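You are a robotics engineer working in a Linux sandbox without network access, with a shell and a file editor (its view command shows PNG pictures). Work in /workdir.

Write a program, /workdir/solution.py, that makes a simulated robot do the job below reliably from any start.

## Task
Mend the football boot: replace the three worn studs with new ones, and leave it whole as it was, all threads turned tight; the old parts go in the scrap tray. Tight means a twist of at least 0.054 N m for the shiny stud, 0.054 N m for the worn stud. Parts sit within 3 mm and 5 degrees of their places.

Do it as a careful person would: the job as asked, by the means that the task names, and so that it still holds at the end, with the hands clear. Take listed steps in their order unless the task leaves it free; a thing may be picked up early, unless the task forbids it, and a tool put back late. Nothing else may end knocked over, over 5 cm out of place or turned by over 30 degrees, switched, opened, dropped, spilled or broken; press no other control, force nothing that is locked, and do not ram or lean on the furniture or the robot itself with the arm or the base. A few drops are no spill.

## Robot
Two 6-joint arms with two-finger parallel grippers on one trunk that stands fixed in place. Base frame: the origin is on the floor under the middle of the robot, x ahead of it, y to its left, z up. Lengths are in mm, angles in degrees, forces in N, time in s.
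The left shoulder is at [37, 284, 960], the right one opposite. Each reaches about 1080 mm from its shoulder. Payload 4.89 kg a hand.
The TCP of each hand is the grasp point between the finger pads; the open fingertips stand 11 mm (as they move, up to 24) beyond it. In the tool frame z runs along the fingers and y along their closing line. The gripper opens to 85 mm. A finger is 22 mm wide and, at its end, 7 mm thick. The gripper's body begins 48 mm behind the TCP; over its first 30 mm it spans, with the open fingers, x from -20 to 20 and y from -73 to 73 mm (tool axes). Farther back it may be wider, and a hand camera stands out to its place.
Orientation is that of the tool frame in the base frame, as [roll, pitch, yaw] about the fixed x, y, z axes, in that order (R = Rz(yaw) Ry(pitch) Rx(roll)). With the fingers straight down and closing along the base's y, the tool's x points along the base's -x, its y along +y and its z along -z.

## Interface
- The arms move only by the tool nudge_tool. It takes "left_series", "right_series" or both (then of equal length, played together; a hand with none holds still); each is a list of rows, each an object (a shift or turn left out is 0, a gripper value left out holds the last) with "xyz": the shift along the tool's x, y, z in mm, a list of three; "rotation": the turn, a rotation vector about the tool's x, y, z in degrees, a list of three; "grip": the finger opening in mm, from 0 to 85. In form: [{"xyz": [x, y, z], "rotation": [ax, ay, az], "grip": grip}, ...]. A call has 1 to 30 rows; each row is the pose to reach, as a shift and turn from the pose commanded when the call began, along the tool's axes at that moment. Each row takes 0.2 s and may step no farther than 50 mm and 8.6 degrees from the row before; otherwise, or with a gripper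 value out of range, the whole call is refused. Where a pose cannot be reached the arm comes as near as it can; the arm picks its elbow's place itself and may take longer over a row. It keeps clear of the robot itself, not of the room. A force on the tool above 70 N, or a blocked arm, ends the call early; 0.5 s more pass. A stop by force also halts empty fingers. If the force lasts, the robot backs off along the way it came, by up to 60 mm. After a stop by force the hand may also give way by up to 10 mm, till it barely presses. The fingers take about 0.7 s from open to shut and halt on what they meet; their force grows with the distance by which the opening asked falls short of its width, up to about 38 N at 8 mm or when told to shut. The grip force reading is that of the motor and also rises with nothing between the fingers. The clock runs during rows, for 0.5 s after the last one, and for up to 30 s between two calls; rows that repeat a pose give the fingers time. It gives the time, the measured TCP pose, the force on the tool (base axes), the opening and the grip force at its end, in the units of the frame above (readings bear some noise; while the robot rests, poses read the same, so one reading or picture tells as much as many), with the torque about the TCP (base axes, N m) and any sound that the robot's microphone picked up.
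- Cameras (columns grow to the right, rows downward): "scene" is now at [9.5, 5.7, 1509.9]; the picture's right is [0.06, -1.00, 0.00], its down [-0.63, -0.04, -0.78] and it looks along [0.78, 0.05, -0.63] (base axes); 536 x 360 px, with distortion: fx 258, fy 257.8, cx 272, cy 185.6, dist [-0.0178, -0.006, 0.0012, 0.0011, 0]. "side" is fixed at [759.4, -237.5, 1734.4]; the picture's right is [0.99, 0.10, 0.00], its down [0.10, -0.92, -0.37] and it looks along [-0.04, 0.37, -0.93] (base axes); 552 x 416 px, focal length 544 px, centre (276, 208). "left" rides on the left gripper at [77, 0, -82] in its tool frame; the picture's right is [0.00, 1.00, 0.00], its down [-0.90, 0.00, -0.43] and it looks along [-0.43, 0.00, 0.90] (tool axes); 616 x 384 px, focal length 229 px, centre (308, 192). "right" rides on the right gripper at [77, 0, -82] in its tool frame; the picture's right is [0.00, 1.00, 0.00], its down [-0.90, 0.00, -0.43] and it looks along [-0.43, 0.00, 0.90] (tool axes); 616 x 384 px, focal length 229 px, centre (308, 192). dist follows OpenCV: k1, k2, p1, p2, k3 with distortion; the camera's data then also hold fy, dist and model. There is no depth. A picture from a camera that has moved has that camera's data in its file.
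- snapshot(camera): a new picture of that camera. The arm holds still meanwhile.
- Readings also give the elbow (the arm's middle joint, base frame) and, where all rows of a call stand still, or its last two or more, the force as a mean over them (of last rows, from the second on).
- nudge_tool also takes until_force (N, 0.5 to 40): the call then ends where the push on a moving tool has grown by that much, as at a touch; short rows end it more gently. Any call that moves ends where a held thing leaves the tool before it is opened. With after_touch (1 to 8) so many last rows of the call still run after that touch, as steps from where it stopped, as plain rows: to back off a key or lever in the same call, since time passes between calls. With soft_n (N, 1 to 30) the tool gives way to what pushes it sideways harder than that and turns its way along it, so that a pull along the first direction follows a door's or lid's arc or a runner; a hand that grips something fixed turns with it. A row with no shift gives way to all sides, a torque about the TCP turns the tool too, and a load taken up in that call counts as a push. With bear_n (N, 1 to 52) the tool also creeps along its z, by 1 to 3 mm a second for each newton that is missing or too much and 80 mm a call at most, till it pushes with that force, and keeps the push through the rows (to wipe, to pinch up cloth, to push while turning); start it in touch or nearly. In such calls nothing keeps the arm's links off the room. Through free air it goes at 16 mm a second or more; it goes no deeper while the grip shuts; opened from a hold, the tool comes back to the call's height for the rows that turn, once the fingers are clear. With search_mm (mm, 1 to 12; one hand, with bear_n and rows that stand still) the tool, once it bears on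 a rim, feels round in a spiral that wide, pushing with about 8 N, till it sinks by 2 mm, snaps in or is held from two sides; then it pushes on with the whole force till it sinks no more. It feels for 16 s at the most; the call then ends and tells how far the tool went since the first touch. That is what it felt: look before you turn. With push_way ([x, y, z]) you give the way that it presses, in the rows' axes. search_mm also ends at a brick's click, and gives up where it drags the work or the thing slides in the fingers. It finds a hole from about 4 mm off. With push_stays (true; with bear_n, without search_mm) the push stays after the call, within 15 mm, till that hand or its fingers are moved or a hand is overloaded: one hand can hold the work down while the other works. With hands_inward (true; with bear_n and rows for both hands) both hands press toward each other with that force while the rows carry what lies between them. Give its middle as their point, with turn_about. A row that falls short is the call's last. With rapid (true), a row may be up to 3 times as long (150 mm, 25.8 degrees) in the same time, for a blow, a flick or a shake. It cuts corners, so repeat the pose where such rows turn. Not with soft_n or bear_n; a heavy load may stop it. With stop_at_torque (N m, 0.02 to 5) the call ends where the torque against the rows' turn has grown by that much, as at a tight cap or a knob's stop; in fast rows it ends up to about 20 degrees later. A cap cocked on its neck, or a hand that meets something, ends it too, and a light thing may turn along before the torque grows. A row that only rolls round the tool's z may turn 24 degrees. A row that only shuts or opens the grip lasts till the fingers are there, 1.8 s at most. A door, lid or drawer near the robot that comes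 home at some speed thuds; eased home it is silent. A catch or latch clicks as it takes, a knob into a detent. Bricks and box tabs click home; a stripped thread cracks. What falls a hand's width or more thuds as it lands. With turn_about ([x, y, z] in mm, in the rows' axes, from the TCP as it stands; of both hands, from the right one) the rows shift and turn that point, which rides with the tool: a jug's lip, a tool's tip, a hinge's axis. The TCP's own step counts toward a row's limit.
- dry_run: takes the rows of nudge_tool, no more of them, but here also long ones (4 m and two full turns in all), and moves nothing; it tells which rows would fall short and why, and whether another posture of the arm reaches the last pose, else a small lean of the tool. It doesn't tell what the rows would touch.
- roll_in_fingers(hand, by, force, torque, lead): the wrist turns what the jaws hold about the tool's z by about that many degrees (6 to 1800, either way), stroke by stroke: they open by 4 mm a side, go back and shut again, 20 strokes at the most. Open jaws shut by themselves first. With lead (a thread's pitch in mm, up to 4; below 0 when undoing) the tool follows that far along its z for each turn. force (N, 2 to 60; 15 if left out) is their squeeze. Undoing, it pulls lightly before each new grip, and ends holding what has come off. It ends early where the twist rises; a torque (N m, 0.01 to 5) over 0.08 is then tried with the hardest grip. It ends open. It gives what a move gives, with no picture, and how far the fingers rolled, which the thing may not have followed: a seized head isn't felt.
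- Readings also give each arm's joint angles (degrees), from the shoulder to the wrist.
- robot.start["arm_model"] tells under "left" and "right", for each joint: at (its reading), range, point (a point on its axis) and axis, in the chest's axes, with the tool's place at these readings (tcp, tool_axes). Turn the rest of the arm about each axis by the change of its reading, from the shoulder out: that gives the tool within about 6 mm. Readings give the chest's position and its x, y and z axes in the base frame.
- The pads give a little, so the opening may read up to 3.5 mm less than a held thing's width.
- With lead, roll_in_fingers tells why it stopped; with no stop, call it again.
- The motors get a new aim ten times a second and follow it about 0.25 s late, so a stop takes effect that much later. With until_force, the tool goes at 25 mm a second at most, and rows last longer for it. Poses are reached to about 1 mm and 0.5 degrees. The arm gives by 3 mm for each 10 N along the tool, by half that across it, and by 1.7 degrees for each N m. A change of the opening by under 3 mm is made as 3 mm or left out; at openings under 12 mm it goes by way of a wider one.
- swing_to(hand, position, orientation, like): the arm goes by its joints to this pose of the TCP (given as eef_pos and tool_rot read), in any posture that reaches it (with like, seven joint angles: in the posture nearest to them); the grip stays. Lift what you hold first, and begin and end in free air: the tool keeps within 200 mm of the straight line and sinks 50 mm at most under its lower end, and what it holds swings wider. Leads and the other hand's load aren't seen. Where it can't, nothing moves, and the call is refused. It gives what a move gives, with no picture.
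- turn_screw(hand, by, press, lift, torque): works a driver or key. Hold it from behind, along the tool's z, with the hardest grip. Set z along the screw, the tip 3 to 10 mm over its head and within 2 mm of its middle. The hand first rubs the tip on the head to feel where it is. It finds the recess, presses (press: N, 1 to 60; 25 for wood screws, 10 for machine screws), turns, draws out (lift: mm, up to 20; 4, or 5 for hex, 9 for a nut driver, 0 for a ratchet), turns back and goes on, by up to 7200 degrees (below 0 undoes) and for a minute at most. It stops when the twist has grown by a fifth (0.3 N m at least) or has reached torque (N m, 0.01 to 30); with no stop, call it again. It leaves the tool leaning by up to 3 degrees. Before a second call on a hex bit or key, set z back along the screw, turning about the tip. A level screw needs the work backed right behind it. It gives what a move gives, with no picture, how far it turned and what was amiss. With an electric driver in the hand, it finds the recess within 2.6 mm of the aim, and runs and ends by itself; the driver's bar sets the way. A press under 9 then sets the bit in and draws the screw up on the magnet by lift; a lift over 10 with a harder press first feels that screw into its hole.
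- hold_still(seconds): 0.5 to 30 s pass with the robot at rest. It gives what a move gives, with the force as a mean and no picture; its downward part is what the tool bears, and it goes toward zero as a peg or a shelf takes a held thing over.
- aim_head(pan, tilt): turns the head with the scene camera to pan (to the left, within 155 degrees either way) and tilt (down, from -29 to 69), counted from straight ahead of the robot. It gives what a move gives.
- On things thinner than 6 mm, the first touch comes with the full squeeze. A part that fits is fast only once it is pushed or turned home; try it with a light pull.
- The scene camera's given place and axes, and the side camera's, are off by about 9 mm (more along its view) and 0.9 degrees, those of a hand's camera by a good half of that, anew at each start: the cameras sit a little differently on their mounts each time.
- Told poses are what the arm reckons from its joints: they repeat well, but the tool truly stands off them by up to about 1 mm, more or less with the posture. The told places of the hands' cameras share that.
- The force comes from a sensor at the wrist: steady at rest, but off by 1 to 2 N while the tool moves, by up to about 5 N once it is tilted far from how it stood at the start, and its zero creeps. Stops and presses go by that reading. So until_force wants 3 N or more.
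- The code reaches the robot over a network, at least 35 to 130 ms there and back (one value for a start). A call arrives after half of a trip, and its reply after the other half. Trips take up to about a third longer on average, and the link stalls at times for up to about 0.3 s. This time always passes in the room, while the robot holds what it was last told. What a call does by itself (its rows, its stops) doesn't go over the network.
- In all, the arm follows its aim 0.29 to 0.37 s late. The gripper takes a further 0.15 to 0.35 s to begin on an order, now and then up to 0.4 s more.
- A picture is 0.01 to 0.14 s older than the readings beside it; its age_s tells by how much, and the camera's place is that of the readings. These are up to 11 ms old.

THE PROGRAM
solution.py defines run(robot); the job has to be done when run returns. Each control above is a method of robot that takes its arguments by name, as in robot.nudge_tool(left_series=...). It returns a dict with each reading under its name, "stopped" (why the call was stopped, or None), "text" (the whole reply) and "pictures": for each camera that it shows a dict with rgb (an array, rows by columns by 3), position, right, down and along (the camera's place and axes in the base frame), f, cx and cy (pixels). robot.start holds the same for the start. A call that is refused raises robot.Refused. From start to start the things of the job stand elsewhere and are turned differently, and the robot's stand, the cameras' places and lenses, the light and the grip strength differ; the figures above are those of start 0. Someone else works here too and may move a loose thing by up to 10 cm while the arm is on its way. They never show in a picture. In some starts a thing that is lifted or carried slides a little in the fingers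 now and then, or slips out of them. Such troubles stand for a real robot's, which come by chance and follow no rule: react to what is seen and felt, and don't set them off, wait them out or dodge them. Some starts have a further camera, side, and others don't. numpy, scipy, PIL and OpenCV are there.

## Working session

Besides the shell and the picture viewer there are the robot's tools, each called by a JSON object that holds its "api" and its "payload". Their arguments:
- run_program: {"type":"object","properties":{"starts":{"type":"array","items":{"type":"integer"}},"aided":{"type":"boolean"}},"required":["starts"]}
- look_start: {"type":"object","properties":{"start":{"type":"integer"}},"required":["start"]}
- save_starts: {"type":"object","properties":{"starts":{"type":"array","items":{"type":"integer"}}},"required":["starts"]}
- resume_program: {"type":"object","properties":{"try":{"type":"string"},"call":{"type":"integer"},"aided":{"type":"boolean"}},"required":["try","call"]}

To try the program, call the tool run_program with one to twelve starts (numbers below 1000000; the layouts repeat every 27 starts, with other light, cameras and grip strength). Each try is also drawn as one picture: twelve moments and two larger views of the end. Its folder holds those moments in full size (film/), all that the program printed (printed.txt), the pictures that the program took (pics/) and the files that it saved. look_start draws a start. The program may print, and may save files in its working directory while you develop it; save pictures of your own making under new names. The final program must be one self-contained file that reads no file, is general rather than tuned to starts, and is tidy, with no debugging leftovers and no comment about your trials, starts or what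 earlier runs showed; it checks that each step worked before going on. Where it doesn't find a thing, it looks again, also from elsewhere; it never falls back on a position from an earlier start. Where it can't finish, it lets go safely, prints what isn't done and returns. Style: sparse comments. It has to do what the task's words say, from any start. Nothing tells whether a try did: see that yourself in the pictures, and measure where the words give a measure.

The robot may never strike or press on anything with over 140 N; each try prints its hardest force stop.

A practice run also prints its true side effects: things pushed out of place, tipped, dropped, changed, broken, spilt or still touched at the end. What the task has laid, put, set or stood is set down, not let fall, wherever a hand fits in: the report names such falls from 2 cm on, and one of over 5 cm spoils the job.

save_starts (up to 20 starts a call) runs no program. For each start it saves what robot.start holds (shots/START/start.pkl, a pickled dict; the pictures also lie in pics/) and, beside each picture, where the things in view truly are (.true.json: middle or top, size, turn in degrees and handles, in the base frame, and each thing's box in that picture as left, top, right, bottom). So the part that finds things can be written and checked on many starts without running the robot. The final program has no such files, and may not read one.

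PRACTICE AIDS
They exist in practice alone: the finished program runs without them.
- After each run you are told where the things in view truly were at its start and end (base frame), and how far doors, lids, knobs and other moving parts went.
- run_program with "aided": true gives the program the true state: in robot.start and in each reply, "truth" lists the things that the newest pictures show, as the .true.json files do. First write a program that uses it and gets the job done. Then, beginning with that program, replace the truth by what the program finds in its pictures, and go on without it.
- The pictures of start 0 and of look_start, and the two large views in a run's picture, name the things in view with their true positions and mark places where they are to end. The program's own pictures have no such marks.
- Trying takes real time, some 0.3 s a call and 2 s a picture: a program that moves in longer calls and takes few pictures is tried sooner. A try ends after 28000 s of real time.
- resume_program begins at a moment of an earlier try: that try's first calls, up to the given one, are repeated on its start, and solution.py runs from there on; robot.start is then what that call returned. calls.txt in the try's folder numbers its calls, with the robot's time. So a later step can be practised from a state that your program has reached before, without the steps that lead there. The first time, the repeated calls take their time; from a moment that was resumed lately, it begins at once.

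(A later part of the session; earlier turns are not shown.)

```bash
cd /workdir && sed -n 620,1250p solution.py
```

```text
    found = cv2.findContours(mask, cv2.RETR_EXTERNAL, cv2.CHAIN_APPROX_NONE)[0]
    return [c[:, 0] for c in sorted(found, key=cv2.contourArea, reverse=True) if len(c) > 12]


def peaks(values, spacing, least):
    """The (x, y) cells of the local maxima, the highest first."""
    found = np.argwhere((values == cv2.dilate(values, disc(spacing))) & (values > least))
    return found[np.argsort(-values[tuple(found.T)])][:, ::-1]


def best_apart(studs, gap):
    """Of fits that lie close together, keeps the best."""
    studs = sorted(studs, key=lambda stud: -stud.score)
    middles = [stud.at(stud.shape.middle) for stud in studs]
    return [stud for k, stud in enumerate(studs) if all(length(middles[k] - other) > gap for other in middles[:k])]


class Socket:
    """A threaded hole in the sole. Its state is "worn", "empty", "started" or "sound"."""

    def __init__(self, stud):
        self.place, self.flat = stud.place, bearing(stud.axes[:, 0])
        self.state = "worn" if stud.shape is WORN else "sound"
        self.mended = self.state == "worn"
        self.turns_in = HOME

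    def rise(self):
        return max(THREAD - self.turns_in * PITCH / 360, 0.0)

    def stud(self):
        return Thing(WORN if self.state == "worn" else NEW, self.place + self.rise() * UP, turn(UP, self.flat))


class Bench:
    """What stands on the table, as a plan in millimetre cells, and how much room it leaves."""
    CELLS = 700
    SIZES = {"plate": (220, 120, 15), "rack": (140, 50, 20), "tray": (120, 90, 25)}
    BOSS, TRAY_FLOOR, LAST = 4.0, 4.0, 160.8      # heights: a socket's rim, the tray's floor, the rims over the mat

    def __init__(self, middle):
        self.corner = np.round(middle[:2]) - self.CELLS / 2
        self.boss = middle[2]
        self.blocks, self.boxes = {}, {}
        self.sole = self.mat_area = self.brink = None
        self.sockets, self.loose, self.scrapped = [], [], []
        self.awkward, self.phantoms = [], []      # places where a grasp was tried; where a stud was seen wrongly
        self.bar = 0.57                           # the score from which a fit may be a stud

    @property
    def mat(self):
        return self.boss - self.LAST

    def plan(self, view, image, z, cell=1):
        """An image of a view laid onto the level plane at z."""
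        lens = np.array([[view.focal[0], 0, view.centre[0]], [0, view.focal[1], view.centre[1]], [0, 0, 1]])
        to_view = lens @ view.axes.T @ np.column_stack([[cell, 0, 0], [0, cell, 0], np.r_[self.corner, z] - view.place])
        count = self.CELLS // cell
        laid = cv2.warpPerspective(image, to_view, (count, count), flags=cv2.INTER_LINEAR | cv2.WARP_INVERSE_MAP)
        laid[np.add.outer(to_view[2, 1] * np.arange(count), to_view[2, 0] * np.arange(count)) + to_view[2, 2] < 20] = 0
        return laid

    def unhidden(self, view, z):
        """The pixels in which neither the fingers nor the boot hide the level z."""
        free = view.open_area().astype(np.uint8) * 255
        if self.sole is not None and z < self.boss - 30:
            boot = np.vstack([self.sole[::8] + UP * rise for rise in (15, -75)])
            boot = boot[(boot - view.place) @ view.axes[:, 2] > 10]
            if len(boot):
                cv2.fillConvexPoly(free, cv2.convexHull(view.pixels(boot).astype(np.int32)), 0)
        return free

    def seeing(self, views, point, most):
        return [v for v in views_of(views, point, len(views))
                if self.unhidden(v, point[2])[tuple(np.rint(v.pixels(point)).astype(int)[::-1])]][:most]

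    def mosaic(self, views, z):
        """The level z from above, as the median of the views, and how many of them see each cell."""
        seen = np.array([self.plan(v, self.unhidden(v, z), z) == 255 for v in views])
        stack = np.array([self.plan(v, v.rgb, z) for v in views])
        stack[~seen] = 255
        count = seen.sum(0)
        return np.take_along_axis(np.sort(stack, 0), (np.maximum(count - 1, 0) // 2)[None, ..., None], 0)[0], count

    # -- room

    def cells(self, points):
        return np.clip(np.rint(points[..., :2] - self.corner).astype(np.int32), 0, self.CELLS - 1)

    def area(self, shapes):
        mask = np.zeros((self.CELLS,) * 2, np.uint8)
        for points in shapes:
            cv2.fillPoly(mask, [np.rint((np.asarray(points)[:, :2] - self.corner) * 8).astype(np.int32)], 1, shift=3)
        return mask

    def block(self, name, mask, top):
        """Enters something solid that reaches from the table up to a height."""
        self.blocks.pop(name, None)
        if mask.any():
            outside, inside = (cv2.distanceTransform(m.astype(np.uint8), cv2.DIST_L2, 5) for m in (mask == 0, mask > 0))
            self.blocks[name] = (np.minimum(outside, 999) - np.clip(inside - 1, 0, 999), np.float32(top))

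    def room(self, points, skip=()):
        """How far points are from the nearest solid thing, up to 60 mm; the table is not counted."""
        cells, heights = self.cells(points).reshape(-1, 2), points[..., 2].astype(np.float32).ravel()
        index, least = cells[:, 1] * self.CELLS + cells[:, 0], np.full(len(heights), 60, np.float32)
        for name, (distance, top) in self.blocks.items():
            if name not in skip:
                low = np.flatnonzero(heights < top + 60)
                beside, above = distance.ravel()[index[low]], heights[low] - top
                apart = np.where((beside > 0) & (above > 0), np.sqrt(beside ** 2 + above ** 2), np.maximum(beside, above))
                least[low] = np.minimum(least[low], apart)
        return least.reshape(points.shape[:-1])

    def exposure(self, points):
        """How far points are outside the part of the mat on which a stud that slipped would stay."""
        cells = self.cells(points)
        return self.brink[cells[..., 1], cells[..., 0]]

    def footprint(self, name):
        return self.area([self.boxes[name].at(oblong(*self.SIZES[name]))] if name in self.boxes else [])

    def enter(self, without=None):
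        """Enters all that is known as blocks, but for the stud or socket that is to be worked on."""
        for name, size in self.SIZES.items():
            mask = self.footprint(name)
            self.block(name, mask - cv2.erode(mask, disc(7)) if name == "tray" else mask, self.mat + size[2])
        self.block("boot", self.area([self.sole]), self.boss - self.BOSS)
        others = [s for s in self.sockets if s is not without]
        self.block("bosses", self.area([s.place + ring(10.5, 0, 12) for s in others]), self.boss)
        for state, top in (("worn", WORN.height), ("sound", NEW.height), ("started", NEW.height + THREAD)):
            self.block(state, self.area([s.place + ring(9.3, 0, 12) for s in others if s.state == state]), self.boss + top)
        scrapped = [self.boxes["tray"].at(place + np.array(ring(12, 0, 12))) for place in self.scrapped]
        self.block("scrapped", self.area(scrapped), self.mat + self.TRAY_FLOOR + FLATS)
        self.blocks = {name: block for name, block in self.blocks.items() if not name.startswith("loose")}
        for k, stud in enumerate(s for s in self.loose if s is not without):
            parts = [stud.at(part).astype(np.float32) for part in stud.shape.parts]
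            self.block("loose %d" % k, self.area([cv2.convexHull(part[:, :2].copy())[:, 0] for part in parts]), np.vstack(parts)[:, 2].max())

    def supports(self):
        """The levels on which a stud may lie, by name, each with its area."""
        levels = {name: (self.mat + rise, cv2.erode(self.footprint(name), disc(rim)) > 0) for name, rise, rim in
                  (("plate", self.SIZES["plate"][2], 1), ("rack", self.SIZES["rack"][2], 1), ("tray", self.TRAY_FLOOR, 8))}
        taken = sum(self.footprint(name) for name in self.SIZES) + (self.blocks.get("clutter", [1])[0] <= 0)
        around = cv2.distanceTransform(1 - self.mat_area, cv2.DIST_L2, 5) < 110
        levels["table"] = (self.mat, around & (cv2.dilate(taken.astype(np.uint8), disc(4)) == 0))
        studs = self.area([s.place + ring(15, 0, 12) for s in self.sockets if s.state != "empty"])
        levels["boot"] = (self.boss - self.BOSS, self.area([self.sole]) > studs)
        return levels

    # -- the boot

    def find_sole(self, views):
        """Takes the height at which the views agree best on the sole's outline."""
        masks = []
        for v in views:
            orange = tinted(cv2.blur(v.rgb, (3, 3)), "sole")
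            masks.append(np.dstack([orange & v.open_area(), ~orange & v.open_area()]).astype(np.float32))

        def votes(z, cell):
            return cv2.split(sum(self.plan(v, m, z, cell) for v, m in zip(views, masks)))

        def discord(z):
            ayes, noes = votes(z, 3)
            return np.sum(ayes * noes) / max(np.sum(ayes ** 2), 1)

        z = self.boss - self.BOSS
        if not self.sockets:
            z = min(z + np.arange(-90, 91, 10.0), key=discord)
            z = min(z + np.arange(-8, 9, 2.0), key=discord) + 3
        self.boss = z + self.BOSS
        ayes, noes = votes(z, 1)
        patches = self.area([outline + self.corner for outline in outlines(ayes > 0.6 * noes + 1, 2, 12)])
        for outline in outlines(patches, 22, 1):
            wide, long = sorted(cv2.minAreaRect(outline)[1])
            if 200 < long < 340 and 70 < wide < 130:
                return np.column_stack([outline + self.corner, np.full(len(outline), z)])
        raise Trouble("the boot is not to be seen")

    def boot_frame(self, sole=None):
        """The middle of the sole, and axes whose x runs along it."""
        sole = self.sole if sole is None else sole
        m = cv2.moments(sole[:, :2].astype(np.float32))
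        yaw = np.degrees(np.arctan2(2 * m["mu11"], m["mu20"] - m["mu02"]) / 2)
        return np.array([m["m10"] / m["m00"], m["m01"] / m["m00"], self.boss]), turn(UP, yaw)

    def find_sockets(self, views):
        self.sole = self.find_sole(views)
        inside, found = cv2.erode(self.area([self.sole]), disc(7)), []
        for shape in (NEW, WORN):
            z = self.boss + shape.height - 1
            seen = [self.plan(v, self.unhidden(v, z), z) == 255 for v in views]
            like = sum(self.plan(v, np.maximum(v.likeness(shape.shiny), 0), z) * free for v, free in zip(views, seen))
            like = cv2.GaussianBlur(like / (np.sum(seen, 0) + 0.5), (0, 0), 3.0)
            for x, y in peaks((like - cv2.GaussianBlur(like, (0, 0), 8.0)) * inside, 10, 0.1)[:10]:
                rough = np.r_[self.corner + (x, y), self.boss]
                near = views_of(views, rough, 8)
                found += [fit_standing_stud(near, rough, shape)] if len(near) > 1 else []
        studs = best_apart([stud for stud in found if stud.score > 0.55], 20)
        if sum(stud.shape is WORN for stud in studs) != WORN_STUDS:
            raise Trouble("the worn studs are not all to be seen")
        self.sockets = [Socket(stud) for stud in studs]
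        self.boss = float(np.median([s.place[2] for s in self.sockets]))
        self.sole[:, 2] = self.boss - self.BOSS
        for socket in self.sockets:
            socket.place[2] = self.boss

    def shift_boot(self, old, new, turned):
        self.sole = new + (self.sole - old) @ turned.T
        for socket in self.sockets:
            socket.place, socket.flat = new + turned @ (socket.place - old), socket.flat + bearing(turned[:, 0])
        self.boxes["plate"] = self.boxes["plate"].seen_from(old, np.eye(3)).carried_by(new, turned)

    def track_boot(self, views, about, reach=4):
        """Follows a small shift of the boot by the studs that stand in it."""
        studs = [s.stud() for s in self.sockets if s.state in ("worn", "sound")]
        members = [(stud.seen_from(about, np.eye(3)), views_of(views, stud.at(stud.shape.middle), 3)) for stud in studs]
        group = Group([member for member in members if member[1]])
        if not group.members:
            raise Trouble("no stud of the boot is in view")
        place = group.search(views, about + grid(*[range(-reach, reach + 1, 2)] * 2, [0]), np.eye(3), 1.5)
        fit = group.fit(views, place, np.eye(3), [0.8, 0.8, 0, 0, 0, reach / 8 * (len(group.members) > 2)], count=96)
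        if fit.score < 0.35:
            raise Trouble("the boot is not where it was")
        self.shift_boot(about, fit.place, fit.axes)

    def find_boot_again(self, views):
        (old, old_axes), (new, new_axes) = self.boot_frame(), self.boot_frame(self.find_sole(views))
        yaw = (bearing(new_axes[:, 0]) - bearing(old_axes[:, 0]) + 90) % 180 - 90
        if length(new - old) > 6 or abs(yaw) > 3:
            self.shift_boot(old, new, turn(UP, yaw))
        self.track_boot(views, self.boot_frame()[0], 10)

    def find_plate(self, views):
        """Finds the base plate of the last."""
        middle, axes = self.boot_frame()
        shape, near = box_shape(self.SIZES["plate"]), views_of(views, middle - self.LAST * UP, 10)
        places = middle + grid(range(-45, 46, 3), range(-6, 7, 3), [-self.LAST]) @ axes.T
        self.boxes["plate"] = shape.fit(near, shape.search(near, places, axes, 1.5), axes, [2, 2, 0, 0, 0, 1.2], count=240)

    # -- the things around it

    def find_box(self, views, name):
        size, fits = self.SIZES[name], []
        picture, count = self.mosaic(views, self.mat + size[2] - 2)
        for outline in outlines(tinted(picture, name) & (count > 0), 2, 3):
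            middle, sides, yaw = cv2.minAreaRect(outline)
            misfit = np.abs(np.sort(sides)[::-1] - size[:2]).max()
            before = bearing(self.boxes[name].axes[:, 0]) if name in self.boxes else 0
            yaw = before + (yaw + 90 * (sides[0] < sides[1]) - before + 90) % 180 - 90
            box = Thing(box_shape(size), np.r_[self.corner + middle, self.mat], turn(UP, yaw))
            if misfit < 16 and name == "rack":
                near = self.seeing(views, box.place + size[2] * UP, 6)
                if len(near) > 1:
                    fits.append(box.shape.fit(near, box.place, box.axes, [2, 2, 1.5, 0, 0, 1.5], count=240))
            elif misfit < 16:
                box.score = 1 - misfit / 40
                fits.append(box)
        best = max((f for f in fits if f.score > 0.6), key=lambda f: f.score, default=None)
        if best:
            self.boxes[name] = best
        return best

    def find_clutter(self, views):
        """Whatever is neither mat nor table counts as 45 mm high at its edge, and twice that farther in."""
        picture, count = self.mosaic(views, self.mat)
        patches = [o for o in outlines(tinted(picture, "mat") & (count > 0), 2, 3) if cv2.contourArea(o) > 8000]
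        if not patches:
            raise Trouble("the mat is not to be seen")
        self.mat_area = self.area([cv2.convexHull(np.vstack(patches))[:, 0] + self.corner])
        self.brink = cv2.distanceTransform(1 - cv2.erode(self.mat_area, disc(45)), cv2.DIST_L2, 5)
        known = self.mat_area | cv2.dilate(self.footprint("tray") | self.footprint("rack"), disc(6))
< truncated lines 272-383 >
...]).min(1), np.where(links < 60, 2 * (links - 54), 60).min(1)))
        return np.concatenate(least) if least else np.zeros(0)

    def route(self, goal, opening):
        """Straight legs from where the hand is to a pose."""
        arm, bench = self.arm, self.bench
        room = lambda P, R: self.clearance(P, R, opening, held=arm.held)

        def free(a, b):
            P, R = arm.line(a, b, 10, 4)
            gaps = room(np.vstack([a[0], P]), np.vstack([a[1][None], R]))
            return arm.reaches(P, R, 2)[2:].all() and gaps.min() >= min(12, gaps[0] - 1.5, gaps[-1] - 1.5)

        def stations(p, R):
            middle, axes = bench.boot_frame()
            aside = axes[:, 1] * np.sign((p - middle) @ axes[:, 1])
            inward = heading(bearing(arm.base - p))
            P = np.array([p - back * R[:, 2] + away * aside + pull * inward
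                          for back, away in ((0, 0), (50, 0), (30, 50)) for pull in (0, 70, 150)])
            heights = bench.mat + 60, bench.mat + 110, bench.boss + 60, bench.boss + 110
            P = np.unique([np.maximum(P, [-9999, -9999, z]) for z in heights], axis=0)
            P = P.reshape(-1, 3)
            axes = np.broadcast_to(R, (len(P), 3, 3))
            return [(p, R)] + [(q, R) for q in P[arm.reaches(P, axes) & (room(P, axes) > 14)] if length(q - p) > 15]

        start = (arm.p, arm.R)
        if free(start, goal):
            return [goal]
        outs, ins = stations(*start), stations(*goal)
        leaves = functools.lru_cache(None)(lambda i: i == 0 or free(start, outs[i]))
        arrives = functools.lru_cache(None)(lambda j: j == 0 or free(ins[j], goal))

        def cost(pair):
            way = np.array([start[0], outs[pair[0]][0], ins[pair[1]][0], goal[0]])
            return length(np.diff(way, axis=0)).sum() + (4 * bench.exposure(way).max() if arm.held else 0)

        for i, j in sorted(itertools.product(range(len(outs)), range(len(ins))), key=cost):
            if leaves(i) and arrives(j) and free(outs[i], ins[j]):
                return [outs[i]] * (i > 0) + [ins[j]] + [goal] * (j > 0)
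        raise Trouble("the %s hand finds no free way" % arm.side)

    def viewpoint(self, target, distance, taken, floor):
        """A pose, above a floor, whose camera sees the target from a side unlike those taken."""
        arm = self.arm
        R = leaning_hands(range(0, 360, 20), (0, 12, 24, 36))
        sides = R @ [np.sin(np.radians(12)), 0, -np.cos(np.radians(12))]
        cost = 0.04 * np.abs(arm.posture(target, R)[0][:, 3] - arm.posture(arm.p, arm.R)[0][3])
        cost += 0.3 * between(sides, UP) - np.min([np.minimum(between(sides, other), 38) for other in taken] or [0], 0)
        found = []
        for far in distance * np.array([1, 1.2, 1.45]):
            P = target + far * sides - R @ [77, 0, -82]
            along = np.arange(16, far, 8)
            sight = self.bench.room(target + sides[:, None] * along[:, None]) - np.minimum(0.35 * along - 5, 12)
            good = np.flatnonzero(arm.reaches(P, R, 20) & (sight.min(1) > 0) & (P[:, 2] + lowest(R, round(arm.width)) > floor))
            good = good[self.clearance(P[good], R[good], arm.width, 22, held=arm.held) > 20]
            extra = 40 * far / distance + (self.bench.exposure(P) if arm.held else np.zeros(len(P)))
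            found += [(cost[k] + extra[k], (P[k], R[k]), sides[k]) for k in good]
        return min(found, key=lambda choice: choice[0], default=(0, None, None))[1:]

    def strokes(self, socket):
        """How to turn a stud from above: (sweep, lowest yaw, the hand's pose at yaw 0 from the stud's foot)."""
        plans, yaws = [], np.arange(0, 360, 4)
        for lean in (0, 8, -8, 14, -14, 20, -20, 26, -26):
            tipped = hand_axes(0, lean)
            corner = np.array([11.0 * np.sign(lean), 0, fingertip(FLATS)])
            p = 2.0 * UP - 6.5 * np.sign(lean) * heading(0) - tipped @ corner
            P, R = socket.place + turn(UP, yaws) @ p, turn(UP, yaws) @ tipped
            good = self.arm.reaches(P + THREAD * UP, R, 14) & self.arm.reaches(P + HOVER * UP, R, 5)
            good &= self.clearance(P, R, NARROW, 5.5, ("boot",)) > 2
            sweeps = 4 * (runs(good) - 1)
            if sweeps.max() >= 68:
                plans.append((min(sweeps.max(), 300) - 3 * abs(lean), (sweeps.max(), yaws[sweeps.argmax()], (p, tipped))))
        return max(plans, key=lambda plan: plan[0], default=(0, None))

    def insertion(self, held, socket, margin):
        """The hand's pose in which a held stud stands on the socket, and how far it can turn from there."""
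        yaws = np.arange(360, 0, -5)
        R = turn(UP, yaws) @ held.axes.T
        P = socket.place + THREAD * UP - R @ held.place
        room = np.minimum(self.clearance(P, R, NARROW, 5.5), 7) - margin
        room[~(self.arm.reaches(P, R, 14) & self.arm.reaches(P + HOVER * UP, R, 6))] = -1
        sideways = np.abs(self.arm.posture(P, R)[0][:, 2])
        plans = [(np.roll(room, -k)[:count + 1].min(), count, k) for count in (9, 12, 16) for k in range(len(yaws))]
        plans = [(2.5 * least ** 0.5 + count / 4 - sideways[k] / 60, count, k) for least, count, k in plans if least > 0]
        if not plans:
            return None
        merit, count, k = max(plans)
        return merit, (P[k], R[k]), 5 * count

    def rate_grasps(self, stud, R, shift, opening, straight, most):
        """Merits, places and soundness of grasps that reach down to what a stud lies on; shift is along tool x and y."""
        local = (stud.at(stud.shape.hull) - stud.middle) @ R
        ends = local[..., 1].min(1), local[..., 1].max(1)
        touching = [np.exp(-np.abs(local[..., 1] - end[:, None]) / 0.4) for end in ends]
        contacts = np.array([np.einsum("nk,nkd->nd", w, local) / w.sum(1, keepdims=True) for w in touching])
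        offset = np.c_[contacts[..., 0].mean(0) + shift[:, 0], np.mean(ends, 0) + shift[:, 1], np.zeros(len(R))]
        P = stud.middle + np.einsum("nij,nj->ni", R, offset)
        depth = (stud.level + 0.8 - P[:, 2] - lowest(R, opening)) / R[:, 2, 2]
        P += depth[:, None] * R[:, :, 2]
        gap = (opening - ends[1] + ends[0]) / 2 - np.abs(shift[:, 1])
        cover = np.minimum(depth + fingertip(FLATS) - contacts[..., 2], 11 - np.abs(contacts[..., 0] - offset[:, 0])).min(0)
        merit = np.minimum(cover, 5) + 0.8 * np.minimum(gap, 4.2) - 0.15 * gap - np.abs(shift) @ [0.1, 0.2]
        lack = np.maximum((0.3 if straight else 1.8) - cover, 0) + np.maximum(1.8 - gap, 0)
        if straight:
            slant = between(R[:, :, 2], -stud.axes[:, 2])
            edge = (placed(grid(np.linspace(-11, 11, 12), [0], [fingertip(FLATS)]), P, R) - stud.place) @ stud.axes
            jutting = -edge[..., 2] - np.where(length(edge[..., :2]) < 7.5, 2.4, 5.5)
            merit -= slant / 12 + 0.7 * np.maximum(jutting.max(1) + 1.5, 0)
            lack += np.maximum(jutting, 0).max(1) + np.maximum(slant - 58, 0)
        else:
            merit -= between(unit(contacts[1] - contacts[0]), [0, 1, 0]) / 12 + between(R[:, :, 2], -UP) / 25
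        back, lifted = P - HOVER * way_in(R), P + HOVER * UP
        lack += 50 * ~(self.arm.reaches(P, R) & self.arm.reaches(back, R, 5) & self.arm.reaches(lifted, R, 5))
        keep = np.argsort(-(merit - 4 * lack))[:most]
        keep = keep[lack[keep] < 3]
        skip = (stud.support,) if stud.support != "tray" else ()
        room = np.min([self.clearance(at[keep], R[keep], wide, spacing, skip, table=False) for at, wide, spacing in
                       ((P, opening, 4), (P, FLATS + 4, 6), (back, opening, 11))], 0)
        lack = lack[keep] + np.maximum(1.2 - room, 0)
        return keep, merit[keep] + 1.3 * np.minimum(room, 4.5) - 4 * lack, P[keep], lack == 0

    def grasps(self, stud, straight, attempt=0):
        """Grasps of a loose stud, the best first: (merit, place, axes, opening).

        Straight ones close square on the hexagon and leave the thread free to go into a socket."""
        dice, found = np.random.default_rng([stud.tries, attempt]), []
        axis = stud.axes[:, 2]
        if straight:
            square = bearing(stud.axes[:, 1]) + np.arange(0, 360, 60) if abs(axis[2]) > 0.95 else bearing(axis) + np.array([0, 180])
            yaw, pitch, shift = grid(square, range(-64, 65, 4), np.arange(-8, 8.1, 0.5 if len(square) == 2 else 2)).T
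            first = hand_axes(yaw, pitch), np.c_[shift, 0 * shift]
        else:
            lean = dice.normal(size=(6000, 3)) * [16, 16, 0]
            first = turn(lean, 1) @ hand_axes(dice.uniform(0, 360, len(lean))), dice.normal(size=(len(lean), 2)) * [4, 1]
        for opening in (25, 29) if straight else (25, 29, 33):
            R, shift = first
            for spread in (0,) if straight else (1, 0.6, 0.3, 0):
                keep, merit, P, sound = self.rate_grasps(stud, R, shift, opening, straight, 900 if R is first[0] else 400)
                found += [(merit[k], P[k], R[keep[k]], opening) for k in np.flatnonzero(sound)]
                best = np.repeat(keep[np.argsort(-merit)[:25]], 16)
                if not (spread and len(best)):
                    break
                R = turn(dice.normal(size=(len(best), 3)) * [3, 3, 7] * spread, 1) @ R[best]
                shift = shift[best] + dice.normal(size=(len(best), 2)) * [1.5, 0.7] * spread
        if not (found or straight) and attempt < 3:
            return self.grasps(stud, straight, attempt + 1)
        return sorted(found, key=lambda grasp: -grasp[0])

    def free_places(self):
        """Spots on the mat, the best first, and for each the way that a stud's tip should point for a straight grasp."""
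        bench = self.bench
        inside = cv2.distanceTransform(bench.mat_area, cv2.DIST_L2, 5)[::12, ::12]
        spots = np.c_[np.argwhere(inside > 28)[:, ::-1] * 12 + bench.corner, np.full(np.sum(inside > 28), bench.mat)]
        room = bench.room(spots + 5 * UP)
        safety = np.minimum(room, 45) / 5 + np.minimum(inside[inside > 28], 60) / 5 - length(spots - self.arm.p) / 30
        safety -= 8 * sum(length(spots - place) < 25 for place in bench.awkward)
        spots, safety, ways = spots[room > 24], safety[room > 24], np.arange(0, 360, 15)
        good = 0
        for pitch in (-60, -48):
            R = np.tile(hand_axes(ways, pitch), (len(spots), 1, 1))
            P = np.repeat(spots, len(ways), 0) + 10 * UP - 24 * R[:, :, 2]
            free = self.arm.reaches(P, R, 20) & (self.clearance(P, R, NARROW, 22, table=False) > 5)
            good = good + free.reshape(len(spots), len(ways)) / 2
        merit = (good > 0) * (sum(np.roll(good, k, 1) * (4 - abs(k)) for k in range(-3, 4)) + safety[:, None] + 10)
        best = [k for k in np.argsort(-merit.max(1)) if merit[k].any()][:10]
        return spots[best], heading(ways[merit[best].argmax(1)])

    def tray_places(self):
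        """Spots on the tray's floor, the roomiest first."""
        local = grid(range(-32, 33, 8), range(-12, 13, 12), [Bench.TRAY_FLOOR])
        spots = self.bench.boxes["tray"].at(local)
        walls, studs = (self.bench.room(spots + 5 * UP, (skip,)) for skip in ("scrapped", "tray"))
        merit = np.minimum(walls, 16) + 1.5 * np.minimum(studs, 16) + np.abs(local) @ [0.2, -0.1, 0]
        return spots[np.argsort(-merit)[:12]]

    def setting_down(self, spots, ways=None):
        """The pose in which the held stud touches down at one of the spots, if so asked with its tip pointing a way."""
        arm, held, opening = self.arm, self.arm.held, round(self.arm.width + 9)
        R = leaning_hands(range(0, 360, 15), (0, 10, 20, 32, 45))
        under = (R[:, 2] @ held.at(held.shape.hull).T).min(1)
        fall = np.maximum(under - lowest(R, opening), 0)
        choices = []
        for k, spot in enumerate(spots):
            P = spot - (R @ held.at(held.shape.middle)) * [1, 1, 0] + (fall - under)[:, None] * UP
            cost = 1.5 * fall + between(R[:, :, 2], -UP) / 10 + np.abs(arm.posture(P, R)[0][:, 3]) / 60 + k / 2
            cost += 0 if ways is None else between(R @ held.axes[:, 2], ways[k]) / 3
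            good = np.flatnonzero((fall < 10) & arm.reaches(P, R) & arm.reaches(P + (HOVER + 10) * UP, R, 5))
            good = good[np.argsort(cost[good])[:300]]
            room = np.min([self.clearance(P[good] + rise * UP, R[good], opening, 7, held=held, table=False) for rise in (0, HOVER + 10)], 0)
            for j, gap in zip(good[room > 3], room[room > 3]):
                choices.append((cost[j] - min(gap, 8), P[j], R[j]))
        return min(choices, key=lambda choice: choice[0])[1:] if choices else None


# ---------------------------------------------------------------- turning a stud in its socket

TURNING_GRIP, TIGHT = 10.0, 0.14        # the opening asked while turning; the twist to reach, in N m


def holds_fast(arm, unloaded):
    """Pulls lightly, on and on while the force grows: whether what the fingers hold is fast. If so the hand goes back."""
    p, pull = arm.p.copy(), 0.0
    for rise in np.arange(2, 10, 1.5):
        arm.play([(p + rise * UP, arm.R)] * 3)
        before, pull = pull, unloaded - arm.force[2]
        if pull > 3.5:
            arm.go(p)
            return True
        if rise >= 5 and pull < before + 1:
            break
    return False


class Strokes:
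    """Turns the stud in a socket from above; sense 1 undoes it, -1 drives it in."""

    def __init__(self, arm, socket, plan, sense):
        self.arm, self.socket, self.sense = arm, socket, sense
        sweep, low, self.hand = plan
        self.first, self.last = (low, low + sweep)[::sense]
        self.step = 20 if between(self.hand[1][:, 2], -UP) < 1 else 8
        self.yaw = self.square(2)

    def square(self, later=0):
        """The first yaw of the sweep, or a later one, at which the pads face two flats."""
        ahead = self.sense * (self.socket.flat - 90 - self.first + self.sense) % 60 - 1
        return self.first + self.sense * (ahead + 60 * min(later, (abs(self.last - self.first) - ahead) // 60))

    def pose(self, lift=0.0):
        spin = turn(UP, self.yaw)
        return self.socket.place + spin @ self.hand[0] + (self.socket.rise() + lift) * UP, spin @ self.hand[1]

    def advance(self, yaw):
        if self.arm.grip < FLATS:
            self.socket.turns_in -= yaw - self.yaw
            self.socket.flat += yaw - self.yaw
        self.yaw = yaw
        return self.pose()

    def swing(self, yaw, step=None, **options):
        """Turns the hand about the stud, following the thread while the fingers are shut."""
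        start = self.yaw
        yaws = np.linspace(start, yaw, int(np.ceil(abs(yaw - start) / (step or self.step))) + 1)
        stopped = self.arm.play([self.advance(y) for y in yaws], **options)
        if stopped:
            middle = (start + yaw) / 2
            self.advance(middle + (bearing(self.arm.axes[:, 1]) - 90 - middle + 180) % 360 - 180)
            if not options:
                raise Trouble("a stroke was stopped")
```

```bash
cd /workdir && sed -n '1250,$p' solution.py
```

```text
                raise Trouble("a stroke was stopped")
        return stopped

    def grip(self, later=0):
        """Takes a new grip, and feels where the stud's middle is."""
        arm, socket = self.arm, self.socket
        if arm.grip < FLATS:
            arm.set_grip(NARROW - 2)
        self.swing(self.square(later))
        self.idle, self.unloaded = self.twist(), arm.force[2]
        arm.play([(*self.pose(), TURNING_GRIP), self.pose()])
        if not FLATS - 3.5 < arm.width < FLATS + 3.5:
            raise Trouble("the fingers missed the stud")
        across = heading(self.yaw + 90)
        socket.place = socket.place + across * ((arm.at - socket.place) @ across)

    def take_hold(self):
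        arm, (p, R) = self.arm, self.pose()
        arm.settle(p + HOVER * UP, R)
        if arm.touch(p + np.arange(HOVER, -1, -2)[:, None] * UP, R):
            raise Trouble("a finger came down on the boot")
        for later in (2, 1):
            self.grip(later)

    def twist(self):
        """The torque on the hand about the stud's axis."""
        arm = self.arm
        return arm.torque[2] + np.cross(arm.at - self.socket.place, arm.force)[2] / 1000

    def undo(self):
        """Ends with the free stud in the fingers."""
        while self.socket.turns_in > -1200:
            self.grip()
            self.swing(self.last)
            if self.socket.turns_in < 500 and not holds_fast(self.arm, self.unloaded):
                return
        self.socket.turns_in = HOME / 2
        raise Trouble("a worn stud does not come out")

    def drive_home(self):
        """Tells whether the stud is tight; if not, it had not taken the thread and is in the fingers."""
        socket, tested = self.socket, False
        while socket.turns_in < HOME + 900:
            self.grip()
            brisk = max(self.last, self.yaw - max(HOME - 150 - socket.turns_in, 0))
            stopped = brisk < self.yaw - 1 and self.swing(brisk, stop_at_torque=0.12)
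            if not stopped and self.yaw > self.last + 1:
                stopped = self.swing(self.last, 4, stop_at_torque=0.08)
            if (stopped or socket.turns_in > HOME - 300 and self.twist() - self.idle > 0.06) and self.tighten():
                return True
            if not tested and not holds_fast(self.arm, self.unloaded):
                return False
            tested = socket.turns_in < HOME + 300
        raise Trouble("a new stud does not get tight")

    def tighten(self):
        """Goes on in small steps while the twist rises, till it is enough."""
        for step in range(30):
            twist = self.twist() - self.idle
            if twist > TIGHT:
                self.arm.rest(0.5)
                twist = (twist + self.twist() - self.idle) / 2
            if step and twist > TIGHT:
                if self.socket.turns_in < HOME - 500:
                    raise Trouble("a new stud jams")
                return True
            if step > 5 and twist < 0.02 or self.yaw < self.last - 2:
                break
            self.swing(self.yaw - (1.5 if twist > 0.04 else 2.5))
        return False


# ---------------------------------------------------------------- the job

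class Job:
    def __init__(self, robot):
        self.robot = robot
        self.mishaps = Trouble, robot.Refused, ValueError, IndexError, cv2.error
        self.arms = [Arm(robot, side) for side in ("left", "right")]
        self.arm = self.bench = None
        self.surveyed = self.inspected = False
        self.lost_at = []

    @property
    def planner(self):
        return Planner(self.bench, self.arm)

    # -- getting about

    def travel(self, goal, opening=None):
        arm = self.arm
        if opening and abs(opening - arm.grip) > 0.5:
            arm.set_grip(opening)
        arm.sync()
        poses, at = [], (arm.p, arm.R)
        for station in self.planner.route(goal, arm.width):
            poses += [*zip(*arm.line(at, station, 25 if arm.held else 40)), station]
            at = station
        arm.parked = False
        stopped = arm.play(poses)
        if arm.held:
            self.check_held()
        if stopped or length(arm.at - goal[0]) > 5:
            raise Trouble("the %s hand did not get through: %s" % (arm.side, stopped))

    def lift(self, height=HOVER):
        arm = self.arm
        if arm.held:
            self.draw(arm.p + np.linspace(0, height, 7)[1:, None] * UP)
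        else:
            arm.go(arm.p + height * UP, step=8)

    def draw(self, path):
        """Lifts the held stud from where it sat, but lets go of it if it turns out to be fast."""
        arm = self.arm
        stopped = arm.play([(p, arm.R) for p in path], until_force=10)
        self.check_held()
        if stopped:
            arm.held = None
            self.lost_at.append(arm.at.copy())
            raise Trouble("a stud does not come free")

    def check_held(self):
        arm = self.arm
        if arm.reply["stopped"]:
            arm.rest(1.0)
        if arm.width < 9:
            arm.held = None
            self.lost_at.append(arm.at.copy())
            raise Trouble("a stud slipped out of the fingers")

    def park(self, arm):
        if not arm.parked:
            self.arm = arm
            self.travel((arm.base * [1, 0.9, 1] + [420, 0, 200], hand_axes(0)))
            arm.parked = True

    def use(self, arm):
        """Makes an arm the working one, with the other out of its way."""
        for other in self.arms:
            if other is not arm:
                self.park(other)
        self.arm = arm
        if not (arm.calibrated and self.surveyed):
            self.survey()

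    def nearest_arm(self, place):
        return min(self.arms, key=lambda arm: length(arm.base - place) - 40 * (arm is self.arm))

    # -- looking

    def pictures(self, target, distance, count, floor=0.0):
        views, taken = [], []
        self.bench.enter()
        for _ in range(count):
            pose, side = self.planner.viewpoint(target, distance, taken, floor)
            if pose:
                self.travel(pose)
                views.append(self.arm.look())
                taken.append(side)
        return views

    def glance(self):
        """Finds the sole roughly with the head's camera, taking it to lie a little below the shoulders."""
        level = self.arms[0].base[2] - 60
        for pan in (None, 0, -35, 35, -70, 70):
            if pan is not None:
                for arm in self.arms:
                    arm.go(arm.base * [1, 0.9, 1] + [420, 0, 200], hand_axes(0))
                self.robot.aim_head(pan=pan, tilt=40)
            view = View(self.robot.snapshot(camera="scene")["pictures"]["scene"])
            for outline in outlines(tinted(cv2.blur(view.rgb, (3, 3)), "sole from afar"), 1, 2):
                sole = view.on_plane(outline, level)
                wide, long = sorted(cv2.minAreaRect(sole[:, :2].astype(np.float32))[1])
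                if 190 < long < 380 and 60 < wide < 190:
                    self.bench = Bench(sole.mean(0))
                    self.bench.sole = sole
                    self.bench.enter()
                    return
        raise Trouble("the boot is not to be seen")

    def survey(self):
        """Looks the bench over from above; the first time, an arm's camera is calibrated on these pictures."""
        arm, bench = self.arm, self.bench
        fresh = "plate" not in bench.boxes
        if not arm.calibrated:
            arm.set_grip(85)
        middle, axes = bench.boot_frame()
        views = [v for x in (-55, 55) for v in self.pictures(middle + x * axes[:, 0], 250, 3, bench.boss + 60)]
        if len(views) < 3:
            raise Trouble("the %s camera cannot be brought over the boot" % arm.side)
        if fresh:
            bench.sole = bench.find_sole(views)
            middle, axes = bench.boot_frame()
        for x, y in ((60, 130), (-100, 130), (-100, -130), (60, -130)):
            views += self.pictures(middle + axes @ [x, y, -bench.LAST], 300, 2, bench.boss + 45)
        if not arm.calibrated:
            calibrate(arm, views)
        if fresh:
            bench.find_sockets(views)
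            bench.find_plate(views)
        else:
            bench.find_boot_again(views)
        for name in ("rack", "tray"):
            bench.find_box(views, name)
        for view in views:
            view.maps = {}
        arm.overview = views
        bench.find_clutter([view for each in self.arms for view in each.overview])
        bench.enter()
        arm.set_grip(NARROW)
        self.surveyed = True

    def look_at_socket(self, socket):
        bench = self.bench
        views = self.pictures(0.7 * socket.place + 0.3 * bench.boot_frame()[0] + 15 * UP, 175, 3)
        bench.track_boot(views, socket.place.copy())
        return views

    def stud_in(self, socket, views):
        """The shiny stud that the views show standing in a socket, if there is one."""
        rough = socket.place + socket.rise() * UP
        near = views_of(views, rough + 10 * UP, 4)
        if near:
            fits = [shape.fit(near, rough, turn(UP, spin), [1, 1, 0.6, 0, 0, 8]) for shape in (NEW, WORN) for spin in (0, 20, 40)]
            stud = max(fits, key=lambda f: f.score)
            return stud if stud.shape is NEW and stud.score > 0.6 and length(stud.place - rough) < 5 else None

    def tray(self):
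        if "tray" not in self.bench.boxes:
            raise Trouble("the tray has not been seen")
        return self.bench.boxes["tray"]

    def look_at_tray(self):
        views = []
        for distance in (220, 330):
            views += self.pictures(self.tray().place + 25 * UP, distance, 2)
            if views and self.bench.find_box(views, "tray"):
                return self.bench.enter()
        raise Trouble("the tray is not where it was")

    def look_for_loose(self, place, radius, views):
        bench = self.bench
        if len(views) > 1:
            for name in ("rack", "tray"):
                if name not in bench.boxes or length(bench.boxes[name].place - place) < radius + 170:
                    bench.find_box(views, name)
            return bench.find_loose(views, place, radius)
        return []

    def look_around(self, place):
        along = self.bench.boot_frame()[1][:, 0]
        self.use(self.nearest_arm(place))
        views = [view for x in (-45, 45) for view in self.pictures(place + x * along + 20 * UP, 220, 3)]
        return self.look_for_loose(place, 135, views)

    def look_for_lost(self):
        """Looks on the boot and on the table below where a stud was lost."""
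        bench, place = self.bench, self.lost_at.pop()
        known = len(bench.loose)
        for level in (bench.boss, bench.mat):
            spot = np.r_[place[:2], level]
            if len(bench.loose) <= known and (level == bench.mat or length(bench.sole - spot).min() < 70):
                self.look_around(spot)

    def search(self, shape):
        """Looks around the rack or in the tray, then all round the boot and on it."""
        bench = self.bench
        middle, axes = bench.boot_frame()
        if shape is WORN and not self.wanted(shape):
            self.count_scrapped()
        places = [bench.boxes["rack"].place] if "rack" in bench.boxes and shape is NEW else []
        places += [middle + axes @ [x, y, -bench.LAST] for x, y in
                   ((0, -130), (-150, -100), (-150, 100), (0, 130), (150, 100), (150, -100))]
        for place in places + [middle]:
            if self.wanted(shape) or shape is WORN and not self.strays():
                return
            self.look_around(place)
        if not self.wanted(shape):
            bench.phantoms, bench.bar = [], max(bench.bar - 0.04, 0.45)
            raise Trouble("no %s stud is to be seen" % ("new" if shape is NEW else "worn"))

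    def wanted(self, shape):
        return [stud for stud in self.bench.loose if stud.shape is shape]

    def strays(self):
        """How many worn studs are out of the boot, but not in the tray."""
        return max(sum(s.mended and s.state != "worn" for s in self.bench.sockets) - len(self.bench.scrapped), 0)

    def count_scrapped(self):
        bench = self.bench
        self.use(self.nearest_arm(self.tray().place))
        self.look_at_tray()
        tray = self.tray()
        found = bench.find_loose(self.pictures(tray.place + 25 * UP, 150, 4), tray.place, 75)
        bench.scrapped = [(s.middle - tray.place) @ tray.axes for s in found if s.shape is WORN and s.support == "tray"]

    def look_at_held(self, straight=False):
        arm = self.arm
        held = fit_held_stud(arm.look(), arm.held, straight)
        seen = held.score > (0.3 if straight else 0.4)
        if seen:
            arm.held = held
        return seen

    # -- picking up and setting down

    def ease(self, stud, arm, socket):
        """How good a choice a loose stud is for an arm."""
        self.bench.enter(stud)
        grasps = Planner(self.bench, arm).grasps(stud, False)
        ease = grasps[0][0] + 12 * bool(socket and self.straight_grasp(stud, arm, socket)) if grasps else -25
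        ease += 25 * min(stud.score, 0.8) + 15 * (stud.support == "boot") - 3 * stud.tries
        return ease + 2 * (arm is self.arm) - length(arm.base - stud.middle) / 30

    def choose_loose(self, shape, socket=None):
        """Picks the stud that is easiest to get at, and looks at it closely."""
        bench = self.bench
        for _ in range(6):
            self.search(shape)
            if not self.wanted(shape):
                break
            stud, arm = max(itertools.product(self.wanted(shape), self.arms), key=lambda pair: self.ease(*pair, socket))
            self.use(arm)
            views = self.pictures(stud.middle + 8 * UP, 150, 3)
            near = [s for s in self.look_for_loose(stud.middle, 50, views) if length(s.middle - stud.middle) < 25]
            sure = [s for s in near if s.score > bench.bar + 0.07]
            found = [s for s in sure if s.shape is shape]
            if found:
                return min(found, key=lambda s: length(s.middle - stud.middle))
            bench.phantoms.append(stud.middle)
            bench.loose = [s for s in bench.loose if s in sure or s is not stud and s not in near]
        raise Trouble("no stud is where it was seen")

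    def straight_grasp(self, stud, arm, socket):
        """The best grasp from which the stud can go straight into the socket."""
        planner, kinds = Planner(self.bench, arm), {}
        self.bench.enter(stud)
        for grasp in planner.grasps(stud, True):
            kinds.setdefault(round(15 * stud.axes[:, 2] @ grasp[2][:, 0]), grasp)
        self.bench.enter(socket)
        plans = [(planner.insertion(stud.seen_from(*grasp[1:3]), socket, 1.5), grasp) for grasp in kinds.values()]
        return max(((plan[0] + grasp[0], grasp) for plan, grasp in plans if plan), key=lambda pair: pair[0], default=(0, None))[1]

    def pick_up(self, stud, grasp=None):
        arm, bench = self.arm, self.bench
        bench.enter(stud)
        grasp = grasp or next(iter(self.planner.grasps(stud, False)), None)
        stud.tries += 1
        bench.awkward.append(stud.middle)
        if not grasp:
            raise Trouble("the fingers find no room beside a stud")
        merit, p, R, opening = grasp
        way = way_in(R)
        bench.enter()
        self.travel((p - HOVER * way, R), opening)
        arm.settle(p - HOVER * way, R)
        touched = arm.touch(p + np.r_[-HOVER:-4:2, -4:4.1][:, None] * way, R)
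        short = (p - arm.at) @ way
        if short < 2.5:
            arm.go(arm.p - (0.9 if touched else 2) * way)
            arm.play([(arm.p, arm.R, 0), (arm.p, arm.R)])
        if short >= 2.5 or not 11.5 < arm.width < 25.5:
            bench.phantoms += [stud.middle] * (arm.width < 9)
            arm.set_grip(opening)
            arm.go(p - HOVER * way, step=8)
            raise Trouble("the fingers did not get round a stud")
        arm.held = stud.seen_from(arm.at, arm.axes)
        bench.loose = [s for s in bench.loose if s is not stud]
        bench.enter()
        self.draw(arm.p + 3 * UP - np.linspace(0, HOVER, 7)[:, None] * way)

    def set_down(self, pose, early=11):
        """Lowers the held stud till it touches and lets go; returns it as it lies, or None if something is in the way."""
        arm, (p, R) = self.arm, pose
        self.travel((p + (HOVER + 10) * UP, R))
        touched = arm.touch(p + np.r_[HOVER + 10:6:-3, 6:-10:-1][:, None] * UP, R)
        self.check_held()
        if arm.at[2] > p[2] + early:
            return self.lift(20)
        stud, arm.held = arm.held.carried_by(arm.at, arm.axes), None
        arm.go(arm.p + 0.4 * touched * UP)
        arm.play([(arm.p, arm.R, round(arm.width + 9)), (arm.p, arm.R), (arm.p, arm.R)])
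        arm.go(arm.p - HOVER * way_in(R), step=6)
        return stud

    def lay_out(self):
        """Lays the held stud on a free part of the mat, so that it can be taken straight."""
        bench = self.bench
        for _ in range(3):
            bench.enter()
            pose = self.planner.setting_down(*self.planner.free_places())
            stud = pose and self.set_down(pose)
            if stud:
                stud.score = 1.0
                return bench.loose.append(bench.lying(stud, "table", bench.mat))
            bench.awkward += [np.r_[pose[0][:2], bench.mat]] * 2 if pose else []
        raise Trouble("the mat has no free place")

    def scrap(self):
        """Sets the held stud down in the tray: beside the others, or failing that among them."""
        bench = self.bench
        for attempt in range(3):
            self.look_at_tray()
            spots = self.planner.tray_places()[attempt:]
            if attempt == 2:
                bench.blocks.pop("scrapped", None)
            pose = self.planner.setting_down(spots)
            stud = pose and self.set_down(pose, 18 if attempt == 2 else 11)
            if stud:
                return bench.scrapped.append((stud.at(stud.shape.middle) - self.tray().place) @ self.tray().axes)
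            self.look_at_held()
        raise Trouble("the hand does not get into the tray")

    # -- the steps

    def stroke_plan(self, arm, socket):
        self.bench.enter(socket)
        return Planner(self.bench, arm).strokes(socket)

    def turning_arm(self, socket, to_tray):
        """The arm that turns a stud best, and if so asked can then take it to the tray."""
        choices = []
        for arm in self.arms:
            merit, plan = self.stroke_plan(arm, socket)
            if plan and to_tray and "tray" in self.bench.boxes:
                arm.held = Thing(WORN, np.zeros(3), np.eye(3)).seen_from(*plan[2])
                planner = Planner(self.bench, arm)
                merit -= 0 if planner.setting_down(planner.tray_places()[:3]) else 500
                arm.held = None
            choices += [(merit + 40 * (arm is self.arm), arm)] if plan else []
        if not choices:
            raise Trouble("neither hand gets at a stud in the boot")
        return max(choices, key=lambda choice: choice[0])[1]

    def take_hold(self, socket, sense):
        plan = self.stroke_plan(self.arm, socket)[1]
        if not plan:
            raise Trouble("the hand does not get at a stud in the boot")
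        strokes = Strokes(self.arm, socket, plan, sense)
        self.bench.enter()
        self.travel(strokes.pose(HOVER), NARROW - 2)
        strokes.take_hold()
        return strokes

    def carry_off(self, socket):
        """Lifts the free stud in the fingers off its socket."""
        arm = self.arm
        stud = socket.stud()
        stud.place = stud.place + 2.4 * UP
        arm.held, socket.state, socket.turns_in = stud.seen_from(arm.at, arm.axes), "empty", 0
        arm.set_grip(0)
        self.lift()

    def take_out(self, socket):
        self.use(self.turning_arm(socket, True))
        self.look_at_socket(socket)
        self.take_hold(socket, 1).undo()
        self.carry_off(socket)
        self.scrap()

    def clear_away(self):
        if not self.wanted(WORN):
            return self.search(WORN)
        self.pick_up(self.choose_loose(WORN))
        self.look_at_held()
        self.scrap()

    def supply(self, socket):
        """Starts a new stud in a socket, or first lays it where it can be taken straight."""
        stud = self.choose_loose(NEW, socket)
        if self.straight_grasp(stud, self.arm, socket):
            standing = self.stud_in(socket, self.look_at_socket(socket))
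            if standing and self.bench.enter_in_socket(standing):
                return
        grasp = self.straight_grasp(stud, self.arm, socket)
        self.pick_up(stud, grasp)
        if grasp:
            self.bench.awkward.pop()
            self.start_thread(socket)
        else:
            self.look_at_held()
            self.lay_out()

    def hover(self, socket):
        """Brings the held stud upright over a socket; gives the pose in which it touches, and the room to turn."""
        self.bench.enter(socket)
        plan = self.planner.insertion(self.arm.held, socket, 0.5)
        self.bench.enter()
        if not plan:
            raise Trouble("a new stud sits badly in the fingers")
        _, (p, R), sweep = plan
        self.travel((p + HOVER * UP, R))
        return p, R, sweep

    def start_thread(self, socket):
        """Sets the held stud on a socket and turns it till a pull shows that it has taken; feels around if it has not."""
        arm = self.arm
        self.hover(socket)
        if not self.look_at_held(True):
            raise Trouble("a new stud is not to be seen in the fingers")
        p, R, sweep = self.hover(socket)
        arm.settle(p + HOVER * UP, R)
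        unloaded, above = arm.rest()[2], HOVER
        for shift in [0 * UP] + [3.4 * heading(bearing(R[:, 1]) + 90 + side) for side in (0, 180, 60, 240, 120, 300)]:
            aim = p + shift
            touched = arm.touch(aim + np.r_[above:6:-3, 5:-5.5:-0.8][:, None] * UP, R)
            self.check_held()
            if not touched or arm.at[2] > aim[2] + 6.5:
                break
            start, above = arm.at - 0.5 * UP - socket.place, 9
            path = [(socket.place + turn(UP, -by) @ start - by * PITCH / 360 * UP, turn(UP, -by) @ R) for by in range(0, sweep + 1, 5)]
            stopped = arm.play(path)
            self.check_held()
            if holds_fast(arm, unloaded):
                socket.state, socket.turns_in = "started", angle_between(R, arm.axes)
                socket.flat, arm.held = bearing((arm.axes @ arm.held.axes)[:, 0]), None
                arm.set_grip(NARROW)
                return self.lift()
            if stopped:
                break
            arm.play([(at + 6 * UP, axes) for at, axes in path[::-1]])
        self.lift()
        raise Trouble("a new stud does not take the thread")

    def drive_home(self, socket):
        self.use(self.turning_arm(socket, False))
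        stud = self.stud_in(socket, self.look_at_socket(socket))
        if not stud:
            socket.state, socket.turns_in = "empty", 0
            self.lost_at.append(socket.place.copy())
            raise Trouble("a new stud did not stay in its socket")
        socket.place, socket.flat = np.r_[stud.place[:2], socket.place[2]], bearing(stud.axes[:, 0])
        if self.take_hold(socket, -1).drive_home():
            socket.state, socket.turns_in = "sound", HOME
            self.arm.set_grip(NARROW - 2)
            self.lift()
        else:
            self.carry_off(socket)
            self.start_thread(socket)

    def inspect(self):
        """Sees that each socket holds a shiny stud, and that the worn ones lie in the tray."""
        for socket in (s for s in self.bench.sockets if s.mended):
            if not self.stud_in(socket, self.look_at_socket(socket)):
                raise Trouble("a new stud is not to be seen in its socket")
        self.count_scrapped()
        self.inspected = not self.strays()

    def open_steps(self):
        """What is still to be done, the most pressing first, each as a method and its arguments."""
        if not self.bench:
            return [(self.glance,)]
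        if not self.surveyed:
            nearest = self.nearest_arm(self.bench.boot_frame()[0])
            return [(self.use, arm) for arm in sorted(self.arms, key=lambda arm: arm is not nearest)]
        sockets = sorted(self.bench.sockets, key=lambda socket: -socket.place[0])
        steps = [(self.drive_home, s) for s in sockets if s.state == "started"]
        steps += [(self.look_for_lost,)] * bool(self.lost_at) + [(self.clear_away,)] * bool(self.strays())
        steps += [(self.take_out, s) for s in sockets if s.state == "worn"]
        steps += [(self.supply, s) for s in sockets if s.state == "empty"]
        return steps or [(self.inspect,)] * (not self.inspected)

    def free_hand(self):
        """Lets go safely, whatever the hand was doing."""
        arm = self.arm
        arm.rest(0.5)
        arm.sync()
        if arm.held and arm.width > 9:
            try:
                return self.lay_out()
            except self.mishaps as trouble:
                print("Trouble:", trouble)
            if arm.held:
                arm.touch(arm.p - np.arange(3, 400, 3)[:, None] * UP, arm.R)
        if arm.held:
            self.lost_at.append(arm.at.copy())
        arm.held = None
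        if arm.width < NARROW - 3:
            arm.set_grip(NARROW)
        if arm.p[2] < self.bench.boss + 60:
            self.lift()

    def work(self):
        """Takes the steps one by one; one that keeps failing is put off, and in the end given up."""
        setbacks = collections.Counter()
        for _ in range(70):
            step = min(self.open_steps(), key=lambda step: setbacks[step] // 2, default=None)
            if not step or setbacks[step] >= 6:
                return
            try:
                step[0](*step[1:])
            except self.mishaps as trouble:
                print("Trouble:", trouble)
                setbacks[step] += 1
                self.surveyed = False
                if self.arm:
                    self.free_hand()

    def left_to_do(self):
        if not (self.bench and self.bench.sockets):
            return ["the worn studs were not found"]
        words = {"worn": "a worn stud is still in the boot", "empty": "a socket is empty", "started": "a new stud is not tight"}
        return ([words[s.state] for s in self.bench.sockets if s.state in words]
                + ["a worn stud is not in the tray"] * self.strays())


def run(robot):
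    job = Job(robot)
    job.work()
    for arm in job.arms if job.bench else ():
        try:
            job.park(arm)
        except job.mishaps as trouble:
            print("Trouble:", trouble)
    left = job.left_to_do()
    print("Not done: " + "; ".join(left) if left else "The boot is mended.")
```

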